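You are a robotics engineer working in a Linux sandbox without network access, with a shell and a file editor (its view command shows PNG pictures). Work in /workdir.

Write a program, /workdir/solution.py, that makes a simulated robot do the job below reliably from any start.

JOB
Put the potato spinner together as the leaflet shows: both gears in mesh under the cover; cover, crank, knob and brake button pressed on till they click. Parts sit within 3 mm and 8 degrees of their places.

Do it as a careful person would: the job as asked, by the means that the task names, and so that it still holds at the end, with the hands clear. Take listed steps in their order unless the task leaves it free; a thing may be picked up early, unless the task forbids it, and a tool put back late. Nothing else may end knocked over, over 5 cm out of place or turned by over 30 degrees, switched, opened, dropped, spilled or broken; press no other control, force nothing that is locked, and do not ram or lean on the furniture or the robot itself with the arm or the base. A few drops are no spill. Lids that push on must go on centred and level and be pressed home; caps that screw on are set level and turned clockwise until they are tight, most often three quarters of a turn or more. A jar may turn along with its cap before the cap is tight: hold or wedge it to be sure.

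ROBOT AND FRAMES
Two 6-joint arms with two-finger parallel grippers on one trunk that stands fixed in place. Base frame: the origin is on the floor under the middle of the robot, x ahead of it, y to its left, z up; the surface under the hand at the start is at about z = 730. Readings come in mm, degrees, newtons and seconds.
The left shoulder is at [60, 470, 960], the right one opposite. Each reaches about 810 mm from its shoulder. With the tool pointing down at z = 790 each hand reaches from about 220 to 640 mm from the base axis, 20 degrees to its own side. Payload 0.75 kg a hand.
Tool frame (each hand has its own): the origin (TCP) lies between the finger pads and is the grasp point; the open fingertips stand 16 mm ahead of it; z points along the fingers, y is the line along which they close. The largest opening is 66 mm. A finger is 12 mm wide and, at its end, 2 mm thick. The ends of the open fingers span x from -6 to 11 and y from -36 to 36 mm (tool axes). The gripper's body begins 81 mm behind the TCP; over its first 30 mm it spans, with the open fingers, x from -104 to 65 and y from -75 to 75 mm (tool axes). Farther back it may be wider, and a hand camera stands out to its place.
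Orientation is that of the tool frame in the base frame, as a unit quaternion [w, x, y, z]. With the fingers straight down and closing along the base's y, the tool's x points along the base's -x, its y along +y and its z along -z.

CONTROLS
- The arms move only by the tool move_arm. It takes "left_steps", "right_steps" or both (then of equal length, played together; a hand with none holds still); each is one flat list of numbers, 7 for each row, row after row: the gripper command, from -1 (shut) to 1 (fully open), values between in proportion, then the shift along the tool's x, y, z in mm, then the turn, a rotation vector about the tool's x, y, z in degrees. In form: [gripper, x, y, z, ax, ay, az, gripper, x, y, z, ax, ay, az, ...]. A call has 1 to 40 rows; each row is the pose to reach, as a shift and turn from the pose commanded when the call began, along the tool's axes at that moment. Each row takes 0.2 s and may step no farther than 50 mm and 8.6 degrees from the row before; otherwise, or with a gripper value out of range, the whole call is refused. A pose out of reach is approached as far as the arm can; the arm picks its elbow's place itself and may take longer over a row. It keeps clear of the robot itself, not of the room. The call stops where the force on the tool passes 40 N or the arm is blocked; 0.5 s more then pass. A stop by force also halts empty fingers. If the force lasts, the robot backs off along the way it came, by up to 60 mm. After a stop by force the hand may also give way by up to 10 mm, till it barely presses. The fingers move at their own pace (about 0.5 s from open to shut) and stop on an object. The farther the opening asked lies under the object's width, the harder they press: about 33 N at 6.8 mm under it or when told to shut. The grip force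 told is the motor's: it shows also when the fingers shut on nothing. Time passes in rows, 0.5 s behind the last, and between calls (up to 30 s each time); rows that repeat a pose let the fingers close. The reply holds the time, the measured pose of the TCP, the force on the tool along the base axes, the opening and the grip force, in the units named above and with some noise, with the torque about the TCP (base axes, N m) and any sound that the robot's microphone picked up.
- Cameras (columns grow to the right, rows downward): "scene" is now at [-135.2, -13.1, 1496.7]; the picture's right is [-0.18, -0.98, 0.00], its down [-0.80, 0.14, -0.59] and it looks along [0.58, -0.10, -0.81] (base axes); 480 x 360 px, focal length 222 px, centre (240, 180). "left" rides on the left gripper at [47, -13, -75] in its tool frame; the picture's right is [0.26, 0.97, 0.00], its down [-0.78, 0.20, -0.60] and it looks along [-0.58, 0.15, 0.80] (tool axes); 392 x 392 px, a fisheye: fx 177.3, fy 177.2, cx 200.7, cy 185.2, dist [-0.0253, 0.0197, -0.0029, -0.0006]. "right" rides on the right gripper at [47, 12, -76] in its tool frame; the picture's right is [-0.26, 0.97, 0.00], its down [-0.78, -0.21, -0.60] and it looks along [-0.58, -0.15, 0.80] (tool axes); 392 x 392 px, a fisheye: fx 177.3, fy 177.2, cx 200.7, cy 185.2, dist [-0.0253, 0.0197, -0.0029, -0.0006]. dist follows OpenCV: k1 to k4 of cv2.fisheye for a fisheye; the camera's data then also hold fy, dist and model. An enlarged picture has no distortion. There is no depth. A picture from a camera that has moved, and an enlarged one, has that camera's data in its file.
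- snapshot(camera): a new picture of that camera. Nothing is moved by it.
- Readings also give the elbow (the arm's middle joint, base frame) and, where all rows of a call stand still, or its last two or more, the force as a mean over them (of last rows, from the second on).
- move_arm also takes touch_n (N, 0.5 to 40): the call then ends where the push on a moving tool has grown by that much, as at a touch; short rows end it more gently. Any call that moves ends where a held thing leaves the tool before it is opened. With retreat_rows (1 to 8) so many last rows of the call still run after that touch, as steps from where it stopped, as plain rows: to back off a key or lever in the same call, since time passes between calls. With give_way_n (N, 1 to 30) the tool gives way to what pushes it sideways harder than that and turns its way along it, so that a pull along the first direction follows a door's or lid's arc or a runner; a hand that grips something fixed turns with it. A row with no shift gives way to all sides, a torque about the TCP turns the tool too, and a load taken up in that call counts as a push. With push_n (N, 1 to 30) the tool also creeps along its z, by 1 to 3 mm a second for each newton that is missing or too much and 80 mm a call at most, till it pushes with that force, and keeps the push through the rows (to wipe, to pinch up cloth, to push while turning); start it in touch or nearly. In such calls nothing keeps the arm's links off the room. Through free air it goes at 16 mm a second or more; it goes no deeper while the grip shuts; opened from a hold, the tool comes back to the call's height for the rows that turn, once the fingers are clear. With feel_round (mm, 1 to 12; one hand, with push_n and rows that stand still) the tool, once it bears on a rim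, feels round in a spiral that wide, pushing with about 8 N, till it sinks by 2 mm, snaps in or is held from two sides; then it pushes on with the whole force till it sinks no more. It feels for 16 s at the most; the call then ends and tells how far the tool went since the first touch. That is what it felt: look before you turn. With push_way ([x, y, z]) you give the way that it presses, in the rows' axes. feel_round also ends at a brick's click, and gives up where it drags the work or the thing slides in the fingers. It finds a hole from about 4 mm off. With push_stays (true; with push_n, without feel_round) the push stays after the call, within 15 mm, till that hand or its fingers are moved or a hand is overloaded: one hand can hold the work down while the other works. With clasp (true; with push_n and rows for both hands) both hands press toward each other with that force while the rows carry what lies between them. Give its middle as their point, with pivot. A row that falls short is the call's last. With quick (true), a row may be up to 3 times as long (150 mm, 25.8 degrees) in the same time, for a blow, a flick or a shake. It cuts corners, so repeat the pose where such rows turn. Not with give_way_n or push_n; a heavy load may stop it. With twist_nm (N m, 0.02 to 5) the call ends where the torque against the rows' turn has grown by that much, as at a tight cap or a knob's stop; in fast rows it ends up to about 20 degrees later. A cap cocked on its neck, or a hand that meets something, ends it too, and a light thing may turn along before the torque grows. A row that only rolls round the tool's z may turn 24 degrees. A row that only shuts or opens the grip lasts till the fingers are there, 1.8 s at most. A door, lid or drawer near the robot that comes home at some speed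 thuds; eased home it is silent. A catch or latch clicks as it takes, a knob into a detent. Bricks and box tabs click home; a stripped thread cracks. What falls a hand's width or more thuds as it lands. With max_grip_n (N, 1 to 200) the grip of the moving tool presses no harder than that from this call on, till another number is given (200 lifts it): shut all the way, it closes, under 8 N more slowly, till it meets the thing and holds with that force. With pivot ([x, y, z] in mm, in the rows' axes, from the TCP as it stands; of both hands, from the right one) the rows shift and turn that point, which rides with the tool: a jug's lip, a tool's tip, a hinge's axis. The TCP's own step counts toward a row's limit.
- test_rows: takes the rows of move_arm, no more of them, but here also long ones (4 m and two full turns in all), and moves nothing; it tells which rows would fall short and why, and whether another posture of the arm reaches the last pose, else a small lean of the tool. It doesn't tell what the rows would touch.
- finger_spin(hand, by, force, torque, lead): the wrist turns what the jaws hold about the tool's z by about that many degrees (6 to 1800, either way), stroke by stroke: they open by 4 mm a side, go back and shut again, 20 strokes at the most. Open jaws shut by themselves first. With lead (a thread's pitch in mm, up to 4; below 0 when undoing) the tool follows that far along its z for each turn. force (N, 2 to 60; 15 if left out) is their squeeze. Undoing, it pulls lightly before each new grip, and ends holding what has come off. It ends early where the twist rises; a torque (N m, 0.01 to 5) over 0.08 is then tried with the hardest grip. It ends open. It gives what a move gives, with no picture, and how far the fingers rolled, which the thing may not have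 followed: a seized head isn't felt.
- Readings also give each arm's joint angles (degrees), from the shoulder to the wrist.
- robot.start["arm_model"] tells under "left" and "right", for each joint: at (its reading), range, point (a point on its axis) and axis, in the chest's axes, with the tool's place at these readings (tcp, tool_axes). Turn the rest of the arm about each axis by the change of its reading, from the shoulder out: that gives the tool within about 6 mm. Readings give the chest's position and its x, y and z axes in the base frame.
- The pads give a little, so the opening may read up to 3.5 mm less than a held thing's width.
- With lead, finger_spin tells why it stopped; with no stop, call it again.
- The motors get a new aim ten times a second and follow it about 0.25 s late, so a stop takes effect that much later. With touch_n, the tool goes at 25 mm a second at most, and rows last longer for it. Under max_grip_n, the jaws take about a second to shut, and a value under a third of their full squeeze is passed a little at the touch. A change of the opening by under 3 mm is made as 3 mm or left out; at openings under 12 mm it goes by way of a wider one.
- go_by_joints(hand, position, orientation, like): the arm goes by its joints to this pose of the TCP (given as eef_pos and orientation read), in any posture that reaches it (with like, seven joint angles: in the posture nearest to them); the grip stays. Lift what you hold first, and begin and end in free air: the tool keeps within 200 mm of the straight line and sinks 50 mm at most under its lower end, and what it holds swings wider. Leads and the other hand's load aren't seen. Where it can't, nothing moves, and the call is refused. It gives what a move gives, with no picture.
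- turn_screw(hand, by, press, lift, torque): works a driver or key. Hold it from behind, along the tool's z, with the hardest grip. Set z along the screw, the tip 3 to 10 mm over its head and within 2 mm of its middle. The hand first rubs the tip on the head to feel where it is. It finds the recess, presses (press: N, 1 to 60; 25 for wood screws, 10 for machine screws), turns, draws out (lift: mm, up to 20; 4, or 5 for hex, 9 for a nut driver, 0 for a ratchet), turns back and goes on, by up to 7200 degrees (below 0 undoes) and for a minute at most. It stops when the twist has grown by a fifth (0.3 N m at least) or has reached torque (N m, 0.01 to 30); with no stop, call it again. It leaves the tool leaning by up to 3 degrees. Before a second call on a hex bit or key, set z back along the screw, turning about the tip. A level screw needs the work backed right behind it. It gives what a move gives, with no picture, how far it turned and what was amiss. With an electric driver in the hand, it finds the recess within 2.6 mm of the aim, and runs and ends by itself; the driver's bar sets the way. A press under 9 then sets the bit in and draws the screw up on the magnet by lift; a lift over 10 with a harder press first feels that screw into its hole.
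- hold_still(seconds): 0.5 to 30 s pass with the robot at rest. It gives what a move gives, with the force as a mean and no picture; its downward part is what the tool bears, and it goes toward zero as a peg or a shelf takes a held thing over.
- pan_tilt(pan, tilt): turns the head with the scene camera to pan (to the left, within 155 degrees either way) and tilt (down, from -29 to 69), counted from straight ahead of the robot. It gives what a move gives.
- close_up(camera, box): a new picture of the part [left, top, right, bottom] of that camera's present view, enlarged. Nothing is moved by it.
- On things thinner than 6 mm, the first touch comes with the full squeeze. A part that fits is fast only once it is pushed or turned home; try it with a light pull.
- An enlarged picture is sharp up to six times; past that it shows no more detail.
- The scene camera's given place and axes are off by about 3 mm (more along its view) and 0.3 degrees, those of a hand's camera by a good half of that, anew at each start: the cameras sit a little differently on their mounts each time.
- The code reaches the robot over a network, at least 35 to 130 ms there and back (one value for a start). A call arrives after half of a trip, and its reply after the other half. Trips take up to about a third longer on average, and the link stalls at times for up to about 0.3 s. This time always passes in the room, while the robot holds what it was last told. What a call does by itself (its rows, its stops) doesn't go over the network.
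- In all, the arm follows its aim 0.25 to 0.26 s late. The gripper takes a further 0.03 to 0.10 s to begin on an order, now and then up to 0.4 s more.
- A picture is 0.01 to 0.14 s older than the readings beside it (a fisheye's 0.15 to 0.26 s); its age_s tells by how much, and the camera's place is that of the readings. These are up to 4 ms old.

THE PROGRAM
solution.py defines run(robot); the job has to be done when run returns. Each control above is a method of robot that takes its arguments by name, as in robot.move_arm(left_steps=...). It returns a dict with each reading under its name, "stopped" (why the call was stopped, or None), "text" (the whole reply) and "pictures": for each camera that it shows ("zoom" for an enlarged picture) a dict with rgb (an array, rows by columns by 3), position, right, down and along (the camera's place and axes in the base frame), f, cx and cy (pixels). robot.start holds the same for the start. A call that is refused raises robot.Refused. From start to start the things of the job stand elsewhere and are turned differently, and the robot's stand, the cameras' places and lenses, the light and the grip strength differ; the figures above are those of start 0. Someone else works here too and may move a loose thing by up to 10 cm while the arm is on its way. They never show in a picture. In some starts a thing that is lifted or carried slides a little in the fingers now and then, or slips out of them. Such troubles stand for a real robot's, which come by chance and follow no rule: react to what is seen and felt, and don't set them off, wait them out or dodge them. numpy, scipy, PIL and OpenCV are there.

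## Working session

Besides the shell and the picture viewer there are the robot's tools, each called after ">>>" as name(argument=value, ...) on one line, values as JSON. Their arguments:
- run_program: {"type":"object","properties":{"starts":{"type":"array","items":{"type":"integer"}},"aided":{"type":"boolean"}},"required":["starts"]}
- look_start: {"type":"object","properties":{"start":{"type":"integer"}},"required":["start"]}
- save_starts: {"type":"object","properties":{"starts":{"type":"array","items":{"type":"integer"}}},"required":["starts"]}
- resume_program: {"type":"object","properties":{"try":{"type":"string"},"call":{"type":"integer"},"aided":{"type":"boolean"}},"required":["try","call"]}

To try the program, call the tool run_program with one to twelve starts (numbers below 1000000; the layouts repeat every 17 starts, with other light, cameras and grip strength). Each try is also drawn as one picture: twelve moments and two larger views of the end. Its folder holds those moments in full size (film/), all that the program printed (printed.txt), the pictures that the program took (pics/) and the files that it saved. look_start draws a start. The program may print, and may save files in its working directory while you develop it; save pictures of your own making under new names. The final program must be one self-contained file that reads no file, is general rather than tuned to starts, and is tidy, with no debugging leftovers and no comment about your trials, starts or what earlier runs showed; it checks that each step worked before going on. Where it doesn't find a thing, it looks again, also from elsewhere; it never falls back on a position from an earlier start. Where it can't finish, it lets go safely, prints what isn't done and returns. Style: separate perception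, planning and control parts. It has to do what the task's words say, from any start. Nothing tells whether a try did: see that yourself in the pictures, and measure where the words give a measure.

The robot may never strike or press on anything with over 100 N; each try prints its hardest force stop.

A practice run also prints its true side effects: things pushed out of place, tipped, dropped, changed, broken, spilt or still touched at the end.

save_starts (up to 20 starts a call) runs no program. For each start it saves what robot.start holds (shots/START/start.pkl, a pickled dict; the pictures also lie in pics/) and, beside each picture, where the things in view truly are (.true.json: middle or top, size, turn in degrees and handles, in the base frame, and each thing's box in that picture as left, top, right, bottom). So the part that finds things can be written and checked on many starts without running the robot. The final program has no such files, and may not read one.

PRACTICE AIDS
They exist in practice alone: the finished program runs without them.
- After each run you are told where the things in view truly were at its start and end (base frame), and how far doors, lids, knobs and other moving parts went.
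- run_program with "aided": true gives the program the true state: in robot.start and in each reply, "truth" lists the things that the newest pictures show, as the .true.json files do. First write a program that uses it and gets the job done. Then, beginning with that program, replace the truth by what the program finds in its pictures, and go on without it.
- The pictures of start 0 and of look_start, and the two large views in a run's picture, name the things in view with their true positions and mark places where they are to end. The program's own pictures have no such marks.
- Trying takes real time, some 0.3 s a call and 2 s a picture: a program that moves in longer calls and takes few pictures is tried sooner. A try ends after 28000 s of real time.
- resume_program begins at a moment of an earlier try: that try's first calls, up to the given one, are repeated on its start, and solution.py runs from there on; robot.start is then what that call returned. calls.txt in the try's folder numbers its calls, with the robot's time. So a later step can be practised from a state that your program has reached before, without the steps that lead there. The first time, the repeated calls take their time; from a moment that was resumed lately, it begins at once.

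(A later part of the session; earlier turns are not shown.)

>>> run_program(starts=[136,137,138,139,140,141,142,143,144,145], aided=true)

```text
start 136: the program ran to its end; ended at 1530 s after 1153 calls; force stops 0; side effects: none; picture: runs/041_start136/film.png
truly, at the start (base frame, mm): spinner bowl middle [490.0, 43.0, 777.0], turned -91.0 degrees; spinner basket middle [523.0, 249.0, 782.0], turned 83.0 degrees; spinner lid middle [472.0, -266.0, 749.0], turned -7.0 degrees; small gear middle [261.0, -9.0, 738.0], turned 25.0 degrees; large gear middle [300.0, 86.0, 747.0], turned -168.0 degrees; gear cover middle [292.0, 228.0, 742.0], turned 146.0 degrees; spinner crank middle [327.0, -10.0, 744.0], turned 74.0 degrees; crank knob middle [297.0, -224.0, 743.0], turned 121.0 degrees; brake button middle [309.0, -133.0, 742.0], turned -158.0 degrees; yellow silk gerbera middle [335.0, -512.0, 759.0], turned 106.0 degrees
truly, at the end (base frame, mm): spinner bowl middle [445.0, -18.0, 777.0], turned -157.0 degrees; spinner basket middle [445.0, -18.0, 793.0], turned 180.0 degrees; spinner lid middle [446.0, -17.0, 835.0], turned 88.0 degrees; large gear middle [447.0, 29.0, 849.0], turned 176.0 degrees; gear cover middle [447.0, 13.0, 841.0], turned 89.0 degrees; spinner crank middle [449.0, 51.0, 868.0], turned 86.0 degrees; crank knob middle [450.0, 76.0, 882.0], turned 77.0 degrees; brake button middle [507.0, -31.0, 841.0], turned -113.0 degrees; yellow silk gerbera middle [335.0, -512.0, 759.0], turned 106.0 degrees; yellow silk gerbera middle [445.0, -512.0, 759.0], turned 106.0 degrees; wooden flower rest middle [390.0, -542.0, 746.0], turned -90.0 degrees; yellow silk gerbera middle [280.0, -572.0, 759.0], turned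 -74.0 degrees; yellow silk gerbera middle [390.0, -572.0, 759.0], turned -74.0 degrees; yellow silk gerbera middle [500.0, -572.0, 759.0], turned -74.0 degrees; marble foot middle [400.0, -785.0, 745.0], turned 0.0 degrees
Setback: the bowl is not where it was.
Setback: the crank has fallen out of the fingers.
Setback: the knob has fallen out of the fingers.
The spinner is together.

start 137: the program ran to its end; ended at 1290 s after 951 calls; force stops 0; side effects: none; picture: runs/041_start137/film.png
truly, at the start (base frame, mm): spinner bowl middle [471.0, 127.0, 777.0], turned -173.0 degrees; spinner basket middle [466.0, 387.0, 782.0], turned -101.0 degrees; spinner lid middle [415.0, -139.0, 749.0], turned 107.0 degrees; small gear middle [221.0, 50.0, 738.0], turned 173.0 degrees; large gear middle [269.0, 260.0, 747.0], turned 61.0 degrees; gear cover middle [247.0, 430.0, 742.0], turned -96.0 degrees; spinner crank middle [254.0, -166.0, 744.0], turned 90.0 degrees; crank knob middle [282.0, 84.0, 743.0], turned -81.0 degrees; brake button middle [236.0, -77.0, 742.0], turned 115.0 degrees; yellow silk gerbera middle [335.0, -362.0, 759.0], turned 106.0 degrees; yellow silk gerbera middle [445.0, -362.0, 759.0], turned 106.0 degrees; wooden flower rest middle [390.0, -392.0, 746.0], turned -90.0 degrees; spinner leaflet middle [691.0, 171.0, 863.0], turned -91.0 degrees
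truly, at the end (base frame, mm): spinner bowl middle [387.0, 69.0, 777.0], turned 107.0 degrees; spinner basket middle [388.0, 69.0, 793.0], turned -149.0 degrees; spinner lid middle [389.0, 70.0, 835.0], turned 32.0 degrees; gear cover middle [415.0, 85.0, 841.0], turned 32.0 degrees; spinner crank middle [446.0, 104.0, 868.0], turned 30.0 degrees; crank knob middle [197.0, 28.0, 742.0], turned -160.0 degrees; brake button middle [236.0, -77.0, 742.0], turned 115.0 degrees; yellow silk gerbera middle [280.0, -422.0, 759.0], turned -74.0 degrees; yellow silk gerbera middle [390.0, -422.0, 759.0], turned -74.0 degrees; wooden flower rest middle [390.0, -392.0, 746.0], turned -90.0 degrees; yellow silk gerbera middle [500.0, -422.0, 759.0], turned -74.0 degrees; yellow silk gerbera middle [335.0, -362.0, 759.0], turned 106.0 degrees; marble foot middle [400.0, -635.0, 745.0], turned 0.0 degrees; yellow silk gerbera middle [445.0, -362.0, 759.0], turned 106.0 degrees; glass flower tube middle [330.0, -778.0, 785.0], turned -90.0 degrees; glass flower tube middle [270.0, -778.0, 785.0], turned -90.0 degrees
Setback: the knob is not where it was.
Setback: the knob has fallen out of the fingers.
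Setback: the lid has fallen out of the fingers.
Setback: the cover has fallen out of the fingers.
Setback: the crank has fallen out of the fingers.
Setback: there is no way to get hold of the knob.
Setback: there is no way to get hold of the knob.
Setback: there is no way to get hold of the knob.
Setback: there is no way to get hold of the knob.
Setback: there is no way to get hold of the knob.
Setback: there is no way to get hold of the knob.
Setback: there is no way to get hold of the knob.
Setback: there is no way to get hold of the knob.
Giving up: there is no way to get hold of the knob.
Not done: the knob is not on; the brake button is not on.

start 138: the program ran to its end; ended at 1311 s after 1032 calls; force stops 0; side effects: none; picture: runs/041_start138/film.png
truly, at the start (base frame, mm): spinner bowl middle [487.0, 12.0, 777.0], turned 0.0 degrees; spinner basket middle [461.0, 254.0, 782.0], turned -123.0 degrees; spinner lid middle [505.0, -208.0, 749.0], turned -89.0 degrees; small gear middle [247.0, 311.0, 738.0], turned -74.0 degrees; large gear middle [286.0, 47.0, 747.0], turned -72.0 degrees; gear cover middle [273.0, 198.0, 742.0], turned -80.0 degrees; spinner crank middle [350.0, -137.0, 744.0], turned -7.0 degrees; crank knob middle [271.0, -62.0, 743.0], turned 61.0 degrees; brake button middle [311.0, -397.0, 742.0], turned 68.0 degrees; yellow silk gerbera middle [335.0, -512.0, 759.0], turned 106.0 degrees; yellow silk gerbera middle [445.0, -512.0, 759.0], turned 106.0 degrees; wooden flower rest middle [390.0, -542.0, 746.0], turned -90.0 degrees
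truly, at the end (base frame, mm): spinner bowl middle [455.0, 11.0, 777.0], turned -35.0 degrees; spinner basket middle [455.0, 11.0, 793.0], turned -90.0 degrees; spinner lid middle [455.0, 11.0, 835.0], turned 89.0 degrees; large gear middle [456.0, 57.0, 849.0], turned 0.0 degrees; gear cover middle [456.0, 41.0, 841.0], turned 90.0 degrees; spinner crank middle [457.0, 78.0, 868.0], turned 89.0 degrees; crank knob middle [457.0, 104.0, 882.0], turned -3.0 degrees; brake button middle [517.0, -3.0, 841.0], turned 180.0 degrees; yellow silk gerbera middle [335.0, -512.0, 759.0], turned 106.0 degrees; yellow silk gerbera middle [445.0, -512.0, 759.0], turned 106.0 degrees; wooden flower rest middle [390.0, -542.0, 746.0], turned -90.0 degrees; yellow silk gerbera middle [280.0, -572.0, 759.0], turned -74.0 degrees; yellow silk gerbera middle [390.0, -572.0, 759.0], turned -74.0 degrees; yellow silk gerbera middle [500.0, -572.0, 759.0], turned -74.0 degrees; marble foot middle [400.0, -785.0, 745.0], turned 0.0 degrees
Setback: the cover has fallen out of the fingers.
Setback: the crank has fallen out of the fingers.
Setback: the knob has fallen out of the fingers.
The spinner is together.

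start 139: the program ran to its end; ended at 1739 s after 1301 calls; force stops 0; side effects: none; picture: runs/041_start139/film.png
truly, at the start (base frame, mm): spinner bowl middle [452.0, 112.0, 777.0], turned 102.0 degrees; spinner basket middle [487.0, 378.0, 782.0], turned 125.0 degrees; spinner lid middle [462.0, -144.0, 749.0], turned -96.0 degrees; small gear middle [247.0, -98.0, 738.0], turned -44.0 degrees; large gear middle [273.0, 96.0, 747.0], turned 93.0 degrees; gear cover middle [231.0, 267.0, 742.0], turned 86.0 degrees; spinner crank middle [310.0, -76.0, 744.0], turned 109.0 degrees; crank knob middle [321.0, -231.0, 743.0], turned -9.0 degrees; brake button middle [306.0, 246.0, 742.0], turned 177.0 degrees; yellow silk gerbera middle [335.0, -412.0, 759.0], turned 106.0 degrees; yellow silk gerbera middle [445.0, -412.0, 759.0], turned 106.0 degrees
truly, at the end (base frame, mm): spinner bowl middle [339.0, 35.0, 777.0], turned -44.0 degrees; spinner basket middle [339.0, 35.0, 793.0], turned 160.0 degrees; spinner lid middle [339.0, 33.0, 835.0], turned 71.0 degrees; gear cover middle [349.0, 62.0, 841.0], turned 72.0 degrees; spinner crank middle [363.0, 97.0, 868.0], turned 67.0 degrees; crank knob middle [373.0, 120.0, 882.0], turned -162.0 degrees; brake button middle [347.0, 286.0, 742.0], turned 93.0 degrees; yellow silk gerbera middle [280.0, -472.0, 759.0], turned -74.0 degrees; yellow silk gerbera middle [390.0, -472.0, 759.0], turned -74.0 degrees; wooden flower rest middle [390.0, -442.0, 746.0], turned -90.0 degrees; yellow silk gerbera middle [335.0, -412.0, 759.0], turned 106.0 degrees; yellow silk gerbera middle [500.0, -472.0, 759.0], turned -74.0 degrees; yellow silk gerbera middle [445.0, -412.0, 759.0], turned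 106.0 degrees; marble foot middle [400.0, -685.0, 745.0], turned 0.0 degrees; glass flower tube middle [330.0, -828.0, 785.0], turned -90.0 degrees; glass flower tube middle [270.0, -828.0, 785.0], turned -90.0 degrees
Setback: the crank has fallen out of the fingers.
Setback: the lid has fallen out of the fingers.
Setback: the cover has fallen out of the fingers.
Setback: the cover has fallen out of the fingers.
Setback: the cover has slid too far in the fingers.
Setback: the arm fell short.
Setback: the brake button has fallen out of the fingers.
Setback: there is no way to get hold of the brake button.
Setback: there is no way to get hold of the brake button.
Setback: there is no way to get hold of the brake button.
Setback: there is no way to get hold of the brake button.
Setback: there is no way to get hold of the brake button.
Setback: there is no way to get hold of the brake button.
Setback: there is no way to get hold of the brake button.
Giving up: there is no way to get hold of the brake button.
Not done: the brake button is not on.

start 140: the program ran to its end; ended at 610 s after 340 calls; force stops 0; side effects: none; picture: runs/041_start140/film.png
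truly, at the start (base frame, mm): spinner bowl middle [449.0, -75.0, 777.0], turned -64.0 degrees; spinner basket middle [463.0, 185.0, 782.0], turned -162.0 degrees; spinner lid middle [435.0, -322.0, 749.0], turned 178.0 degrees; small gear middle [273.0, -161.0, 738.0], turned 72.0 degrees; large gear middle [269.0, 7.0, 747.0], turned -157.0 degrees; gear cover middle [271.0, 213.0, 742.0], turned 167.0 degrees; spinner crank middle [287.0, -270.0, 744.0], turned 127.0 degrees; crank knob middle [243.0, -68.0, 743.0], turned 174.0 degrees; brake button middle [270.0, -347.0, 742.0], turned 46.0 degrees; yellow silk gerbera middle [335.0, -562.0, 759.0], turned 106.0 degrees; yellow silk gerbera middle [445.0, -562.0, 759.0], turned 106.0 degrees; wooden flower rest middle [390.0, -592.0, 746.0], turned -90.0 degrees; yellow silk gerbera middle [280.0, -622.0, 759.0], turned -74.0 degrees; yellow silk gerbera middle [390.0, -622.0, 759.0], turned -74.0 degrees; spinner leaflet middle [705.0, -9.0, 863.0], turned -91.0 degrees; yellow silk gerbera middle [500.0, -622.0, 759.0], turned -74.0 degrees
truly, at the end (base frame, mm): spinner bowl middle [449.0, -75.0, 777.0], turned -64.0 degrees; spinner basket middle [463.0, 185.0, 782.0], turned -162.0 degrees; spinner lid middle [435.0, -322.0, 749.0], turned 178.0 degrees; small gear middle [273.0, -161.0, 738.0], turned 72.0 degrees; large gear middle [269.0, 7.0, 747.0], turned -157.0 degrees; gear cover middle [271.0, 213.0, 742.0], turned 167.0 degrees; spinner crank middle [287.0, -270.0, 744.0], turned 127.0 degrees; brake button middle [270.0, -347.0, 742.0], turned 46.0 degrees; yellow silk gerbera middle [335.0, -562.0, 759.0], turned 106.0 degrees; yellow silk gerbera middle [445.0, -562.0, 759.0], turned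 106.0 degrees; wooden flower rest middle [390.0, -592.0, 746.0], turned -90.0 degrees; yellow silk gerbera middle [280.0, -622.0, 759.0], turned -74.0 degrees; yellow silk gerbera middle [390.0, -622.0, 759.0], turned -74.0 degrees; yellow silk gerbera middle [500.0, -622.0, 759.0], turned -74.0 degrees
Setback: the knob has fallen out of the fingers.
Setback: the knob is nowhere to be seen.
Setback: the knob is nowhere to be seen.
Setback: the knob is nowhere to be seen.
Setback: the knob is nowhere to be seen.
Setback: the knob is nowhere to be seen.
Setback: the knob is nowhere to be seen.
Setback: the knob is nowhere to be seen.
Giving up: the knob is nowhere to be seen.
Not done: the basket is not on; the lid is not on; the small gear is not on; the large gear is not on; the cover is not on; the crank is not on; the knob is not on; the brake button is not on.

start 141: the program ran to its end; ended at 1566 s after 1251 calls; force stops 0; side effects: none; picture: runs/041_start141/film.png
truly, at the start (base frame, mm): spinner bowl middle [596.0, 103.0, 777.0], turned -89.0 degrees; spinner basket middle [615.0, 367.0, 782.0], turned -10.0 degrees; spinner lid middle [654.0, -156.0, 749.0], turned -90.0 degrees; small gear middle [414.0, -150.0, 738.0], turned 76.0 degrees; large gear middle [406.0, 105.0, 747.0], turned 157.0 degrees; gear cover middle [454.0, 336.0, 742.0], turned 100.0 degrees; spinner crank middle [490.0, -65.0, 744.0], turned -153.0 degrees; crank knob middle [510.0, -258.0, 743.0], turned -93.0 degrees; brake button middle [497.0, -162.0, 742.0], turned -177.0 degrees
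truly, at the end (base frame, mm): spinner bowl middle [442.0, 7.0, 777.0], turned -157.0 degrees; spinner basket middle [441.0, 7.0, 793.0], turned -94.0 degrees; spinner lid middle [442.0, 8.0, 835.0], turned -91.0 degrees; large gear middle [441.0, -38.0, 849.0], turned 93.0 degrees; gear cover middle [442.0, -22.0, 841.0], turned -92.0 degrees; spinner crank middle [441.0, -59.0, 868.0], turned -87.0 degrees; crank knob middle [443.0, -85.0, 882.0], turned -175.0 degrees; brake button middle [380.0, 21.0, 841.0], turned 2.0 degrees; yellow silk gerbera middle [430.0, -472.0, 759.0], turned -74.0 degrees; yellow silk gerbera middle [485.0, -412.0, 759.0], turned 106.0 degrees; yellow silk gerbera middle [540.0, -472.0, 759.0], turned -74.0 degrees; wooden flower rest middle [540.0, -442.0, 746.0], turned -90.0 degrees; yellow silk gerbera middle [595.0, -412.0, 759.0], turned 106.0 degrees; marble foot middle [550.0, -685.0, 745.0], turned 0.0 degrees; yellow silk gerbera middle [650.0, -472.0, 759.0], turned -74.0 degrees; glass flower tube middle [420.0, -828.0, 785.0], turned -90.0 degrees
Setback: the crank has fallen out of the fingers.
Setback: the lid has fallen out of the fingers.
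Setback: the cover has fallen out of the fingers.
Setback: the brake button has fallen out of the fingers.
The spinner is together.

start 142: the program ran to its end; ended at 1431 s after 1143 calls; force stops 0; side effects: none; picture: runs/041_start142/film.png
truly, at the start (base frame, mm): spinner bowl middle [489.0, 73.0, 777.0], turned -88.0 degrees; spinner basket middle [503.0, 301.0, 782.0], turned -119.0 degrees; spinner lid middle [490.0, -191.0, 749.0], turned 1.0 degrees; small gear middle [346.0, 8.0, 738.0], turned 3.0 degrees; large gear middle [340.0, 145.0, 747.0], turned 82.0 degrees; gear cover middle [312.0, 270.0, 742.0], turned -73.0 degrees; spinner crank middle [339.0, -58.0, 744.0], turned 152.0 degrees; crank knob middle [342.0, -184.0, 743.0], turned -58.0 degrees; brake button middle [310.0, -270.0, 742.0], turned 133.0 degrees; yellow silk gerbera middle [385.0, -412.0, 759.0], turned 106.0 degrees
truly, at the end (base frame, mm): spinner bowl middle [347.0, -16.0, 777.0], turned 154.0 degrees; spinner basket middle [347.0, -15.0, 793.0], turned -9.0 degrees; spinner lid middle [348.0, -15.0, 835.0], turned 80.0 degrees; gear cover middle [353.0, 14.0, 841.0], turned 82.0 degrees; spinner crank middle [360.0, 51.0, 868.0], turned 78.0 degrees; crank knob middle [366.0, 76.0, 882.0], turned -97.0 degrees; brake button middle [407.0, -38.0, 841.0], turned 61.0 degrees; yellow silk gerbera middle [330.0, -472.0, 759.0], turned -74.0 degrees; yellow silk gerbera middle [440.0, -472.0, 759.0], turned -74.0 degrees; yellow silk gerbera middle [385.0, -412.0, 759.0], turned 106.0 degrees; wooden flower rest middle [440.0, -442.0, 746.0], turned -90.0 degrees; yellow silk gerbera middle [495.0, -412.0, 759.0], turned 106.0 degrees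; yellow silk gerbera middle [550.0, -472.0, 759.0], turned -74.0 degrees; marble foot middle [450.0, -685.0, 745.0], turned 0.0 degrees; glass flower tube middle [320.0, -828.0, 785.0], turned -90.0 degrees; glass flower tube middle [380.0, -828.0, 785.0], turned -90.0 degrees
Setback: the crank has fallen out of the fingers.
Setback: the basket has fallen out of the fingers.
Setback: the lid has fallen out of the fingers.
Setback: the cover has fallen out of the fingers.
The spinner is together.

start 143: the program ran to its end; ended at 1542 s after 1251 calls; force stops 0; side effects: none; picture: runs/041_start143/film.png
truly, at the start (base frame, mm): spinner bowl middle [578.0, 76.0, 777.0], turned -86.0 degrees; spinner basket middle [573.0, 362.0, 782.0], turned -93.0 degrees; spinner lid middle [540.0, -177.0, 749.0], turned -168.0 degrees; small gear middle [569.0, 219.0, 738.0], turned 133.0 degrees; large gear middle [422.0, 133.0, 747.0], turned -178.0 degrees; gear cover middle [374.0, 268.0, 742.0], turned 130.0 degrees; spinner crank middle [334.0, -143.0, 744.0], turned -52.0 degrees; crank knob middle [348.0, 55.0, 743.0], turned -95.0 degrees; brake button middle [304.0, 166.0, 742.0], turned 21.0 degrees; yellow silk gerbera middle [435.0, -412.0, 759.0], turned 106.0 degrees; yellow silk gerbera middle [545.0, -412.0, 759.0], turned 106.0 degrees
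truly, at the end (base frame, mm): spinner bowl middle [405.0, 10.0, 777.0], turned -166.0 degrees; spinner basket middle [406.0, 10.0, 793.0], turned -9.0 degrees; spinner lid middle [406.0, 10.0, 835.0], turned -99.0 degrees; gear cover middle [402.0, -20.0, 841.0], turned -101.0 degrees; spinner crank middle [395.0, -56.0, 868.0], turned -100.0 degrees; crank knob middle [391.0, -82.0, 882.0], turned 83.0 degrees; brake button middle [347.0, 32.0, 841.0], turned -90.0 degrees; yellow silk gerbera middle [380.0, -472.0, 759.0], turned -74.0 degrees; yellow silk gerbera middle [490.0, -472.0, 759.0], turned -74.0 degrees; yellow silk gerbera middle [435.0, -412.0, 759.0], turned 106.0 degrees; wooden flower rest middle [490.0, -442.0, 746.0], turned -90.0 degrees; yellow silk gerbera middle [545.0, -412.0, 759.0], turned 106.0 degrees; marble foot middle [500.0, -685.0, 745.0], turned 0.0 degrees; yellow silk gerbera middle [600.0, -472.0, 759.0], turned -74.0 degrees; glass flower tube middle [370.0, -828.0, 785.0], turned -90.0 degrees; glass flower tube middle [430.0, -828.0, 785.0], turned -90.0 degrees
Setback: the crank has fallen out of the fingers.
Setback: the lid has fallen out of the fingers.
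Setback: the cover has fallen out of the fingers.
Setback: the brake button has fallen out of the fingers.
The spinner is together.

start 144: the program ran to its end; ended at 1877 s after 1306 calls; force stops 0; side effects: none; picture: runs/041_start144/film.png
truly, at the start (base frame, mm): spinner bowl middle [505.0, 115.0, 777.0], turned -104.0 degrees; spinner basket middle [520.0, 369.0, 782.0], turned 6.0 degrees; spinner lid middle [596.0, -163.0, 749.0], turned -88.0 degrees; small gear middle [273.0, 110.0, 738.0], turned -77.0 degrees; large gear middle [304.0, 196.0, 747.0], turned -96.0 degrees; gear cover middle [324.0, 307.0, 742.0], turned 87.0 degrees; spinner crank middle [412.0, -183.0, 744.0], turned -66.0 degrees; crank knob middle [428.0, -37.0, 743.0], turned -75.0 degrees; brake button middle [298.0, 29.0, 742.0], turned 136.0 degrees; yellow silk gerbera middle [385.0, -412.0, 759.0], turned 106.0 degrees; yellow silk gerbera middle [495.0, -412.0, 759.0], turned 106.0 degrees; spinner leaflet middle [768.0, 225.0, 863.0], turned -99.0 degrees; wooden flower rest middle [440.0, -442.0, 746.0], turned -90.0 degrees
truly, at the end (base frame, mm): spinner bowl middle [438.0, -1.0, 777.0], turned -107.0 degrees; spinner basket middle [438.0, 0.0, 793.0], turned 20.0 degrees; spinner lid middle [438.0, 1.0, 835.0], turned -69.0 degrees; gear cover middle [450.0, -27.0, 841.0], turned -71.0 degrees; spinner crank middle [463.0, -62.0, 868.0], turned -68.0 degrees; crank knob middle [472.0, -86.0, 882.0], turned 166.0 degrees; yellow silk gerbera middle [330.0, -472.0, 759.0], turned -74.0 degrees; yellow silk gerbera middle [440.0, -472.0, 759.0], turned -74.0 degrees; yellow silk gerbera middle [385.0, -412.0, 759.0], turned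 106.0 degrees; wooden flower rest middle [440.0, -442.0, 746.0], turned -90.0 degrees; yellow silk gerbera middle [495.0, -412.0, 759.0], turned 106.0 degrees; yellow silk gerbera middle [550.0, -472.0, 759.0], turned -74.0 degrees; marble foot middle [450.0, -685.0, 745.0], turned 0.0 degrees; glass flower tube middle [320.0, -828.0, 785.0], turned -90.0 degrees; glass flower tube middle [380.0, -828.0, 785.0], turned -90.0 degrees; glass flower tube middle [440.0, -828.0, 785.0], turned -90.0 degrees
Setback: the cover has fallen out of the fingers.
Setback: the crank has fallen out of the fingers.
Setback: the brake button has fallen out of the fingers.
Setback: the brake button is nowhere to be seen.
Setback: the brake button is nowhere to be seen.
Setback: the brake button is nowhere to be seen.
Setback: the brake button is nowhere to be seen.
Setback: the brake button is nowhere to be seen.
Setback: the brake button is nowhere to be seen.
Setback: the brake button is nowhere to be seen.
Giving up: the brake button is nowhere to be seen.
Not done: the brake button is not on.

start 145: the program ran to its end; ended at 1471 s after 1151 calls; force stops 0; side effects: none; picture: runs/041_start145/film.png
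truly, at the start (base frame, mm): spinner bowl middle [507.0, 53.0, 777.0], turned -19.0 degrees; spinner basket middle [542.0, 287.0, 782.0], turned -88.0 degrees; spinner lid middle [531.0, -196.0, 749.0], turned -91.0 degrees; small gear middle [314.0, -341.0, 738.0], turned -12.0 degrees; large gear middle [313.0, 159.0, 747.0], turned -49.0 degrees; gear cover middle [320.0, 302.0, 742.0], turned -151.0 degrees; spinner crank middle [341.0, -154.0, 744.0], turned -105.0 degrees; crank knob middle [348.0, 42.0, 743.0], turned 100.0 degrees; brake button middle [362.0, -277.0, 742.0], turned -96.0 degrees; yellow silk gerbera middle [385.0, -462.0, 759.0], turned 106.0 degrees; yellow silk gerbera middle [495.0, -462.0, 759.0], turned 106.0 degrees; wooden flower rest middle [440.0, -492.0, 746.0], turned -90.0 degrees; yellow silk gerbera middle [440.0, -522.0, 759.0], turned -74.0 degrees; yellow silk gerbera middle [330.0, -522.0, 759.0], turned -74.0 degrees; yellow silk gerbera middle [550.0, -522.0, 759.0], turned -74.0 degrees
truly, at the end (base frame, mm): spinner bowl middle [410.0, 5.0, 777.0], turned -99.0 degrees; spinner basket middle [410.0, 5.0, 793.0], turned 178.0 degrees; spinner lid middle [411.0, 5.0, 835.0], turned -3.0 degrees; gear cover middle [441.0, 3.0, 841.0], turned -2.0 degrees; spinner crank middle [478.0, 1.0, 868.0], turned -4.0 degrees; crank knob middle [504.0, -1.0, 882.0], turned -4.0 degrees; brake button middle [395.0, -56.0, 841.0], turned 149.0 degrees; yellow silk gerbera middle [330.0, -522.0, 759.0], turned -74.0 degrees; yellow silk gerbera middle [385.0, -462.0, 759.0], turned 106.0 degrees; yellow silk gerbera middle [440.0, -522.0, 759.0], turned -74.0 degrees; wooden flower rest middle [440.0, -492.0, 746.0], turned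 -90.0 degrees; yellow silk gerbera middle [495.0, -462.0, 759.0], turned 106.0 degrees; yellow silk gerbera middle [550.0, -522.0, 759.0], turned -74.0 degrees; marble foot middle [450.0, -735.0, 745.0], turned 0.0 degrees
Setback: the knob has fallen out of the fingers.
Setback: the small gear has fallen out of the fingers.
Setback: the cover has fallen out of the fingers.
Setback: the cover has fallen out of the fingers.
Setback: the crank has fallen out of the fingers.
The spinner is together.
```

```bash
cd /workdir; ls; wc -l src/*
```

```text
dev
pics
runs
shots
solution.py
src
src_030
src_031
src_033
src_037
start0
      0 src/__pycache__
     87 src/a_geometry.py
    120 src/b_shapes.py
    227 src/c_fit.py
    145 src/d_parts.py
     53 src/e_linkage.py
    129 src/f_space.py
    162 src/g_sight.py
    118 src/g_survey.py
    179 src/h_arm.py
      6 src/header.txt
    137 src/i_plan.py
    247 src/j_hand.py
    354 src/k_job.py
   1964 totalwc: src/__pycache__: Is a directory
```

```bash
cd /workdir; python dev/st.py 041; cat dev/lg.sh; ls runs 2>/dev/null | tail -20
```

```text
basket       n 9 fail 0 score [7.1 7.5] held dz 0.1+-0.4 dxy max 2.0 ins z 0.5+-0.7 rev z 1.3+-0.8 down z [-0.6  0.3  2.1] xy 1.8
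     gate [0.1 0.2 0.5 0.6 1.  1.2 1.5 1.9 2.1]
lid          n 9 fail 0 score [6.1 7.3] held dz -0.2+-2.3 dxy max 3.9 ins z -1.9+-0.3 rev z -1.1+-0.9 down z [-2.3 -0.1  2.8] xy 1.9
     gate [0.3 0.4 0.4 0.8 1.2 1.3 1.6 1.8 2.1]
small gear   n 9 fail 0 score [7.4 7.6] held dz 0.0+-0.4 dxy max 3.8 ins z 2.7+-0.4 rev z 3.7+-0.8 down z [-1.   0.2  1.3] xy 1.4
     gate [0.1 0.4 0.6 0.6 0.7 0.7 0.7 0.8 1.5]
large gear   n 9 fail 0 score [7.3 7.6] held dz 0.1+-0.3 dxy max 2.8 ins z 1.2+-0.6 rev z 1.1+-0.7 down z [-0.7  0.1  1. ] xy 1.4
     gate [0.1 0.4 0.5 0.5 0.7 0.8 1.  1.4 2.2]
cover        n 9 fail 0 score [6.6 7.7] held dz -0.3+-3.0 dxy max 5.4 ins z 1.8+-0.6 rev z 1.0+-0.4 down z [-0.7 -0.2  1.4] xy 1.6
     gate [0.6 0.6 0.6 0.7 0.7 0.8 0.8 1.1 2.1]
crank        n 9 fail 0 score [7.2 7.7] held dz 0.3+-0.4 dxy max 3.2 ins z 2.9+-0.5 rev z 3.0+-0.5 down z [-0.8  0.1  3.1] xy 1.7
     gate [0.1 0.3 0.5 0.5 0.7 0.9 0.9 1.1 1.9]
knob         n 9 fail 0 score [6.3 8.1] held dz 0.8+-0.7 dxy max 5.0 ins z 0.5+-1.2 rev z 2.5+-1.1 down z [-0.8  0.4  3.4] xy 1.1
     gate [0.3 0.5 0.8 0.9 0.9 1.3 1.6 2.3 4.6]
brake button n 6 fail 0 score [5.8 6.9] held dz -0.3+-1.1 dxy max 2.7 ins z 1.4+-1.2 rev z -0.2+-1.5 down z [-0.7 -0.2  1.2] xy 1.2
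     gate [0.4 0.6 0.7 0.8 1.3 1.5]
#!/bin/bash
# lg.sh RUN [from to]: the log, in short or between two calls
f=$(ls -d /workdir/runs/$1|tail -1)/out.txt
if [ -z "$2" ]; then grep -E '^(MOVE|SETBACK|SITE|END|POKE|Trace|  File|\w+Error)|INSERTED|REVIEW|STRAIGHTEN|stirred|   !|MISSING' $f | sed -E 's/ \|\| .*//; s/(REVIEW [a-z ]+\[[^]]*\]).*/\1/; s/^(END [0-9]+ t [0-9]+ cpu [0-9]+).*/\1/; s/tilt/t/g; s/ +/ /g' | cut -c1-170
else awk -v a=$2 -v b=$3 '{n=$1; if($1=="."||$1=="!"||$1=="SETBACK")n=$2; if(n~/^[0-9]+$/)c=n+0; if(c>=a&&c<=b)print}' $f | grep -v "${4:-^      ->\|   OFF}" | sed -E 's/tilt/t/g; s/ +/ /g' | cut -c1-${W:-200}; fi
038_start128
038_start129
038_start130
038_start131
038_start132
038_start133
038_start134
038_start135
039_start132
040_start132
041_start136
041_start137
041_start138
041_start139
041_start140
041_start141
041_start142
041_start143
041_start144
041_start145
```

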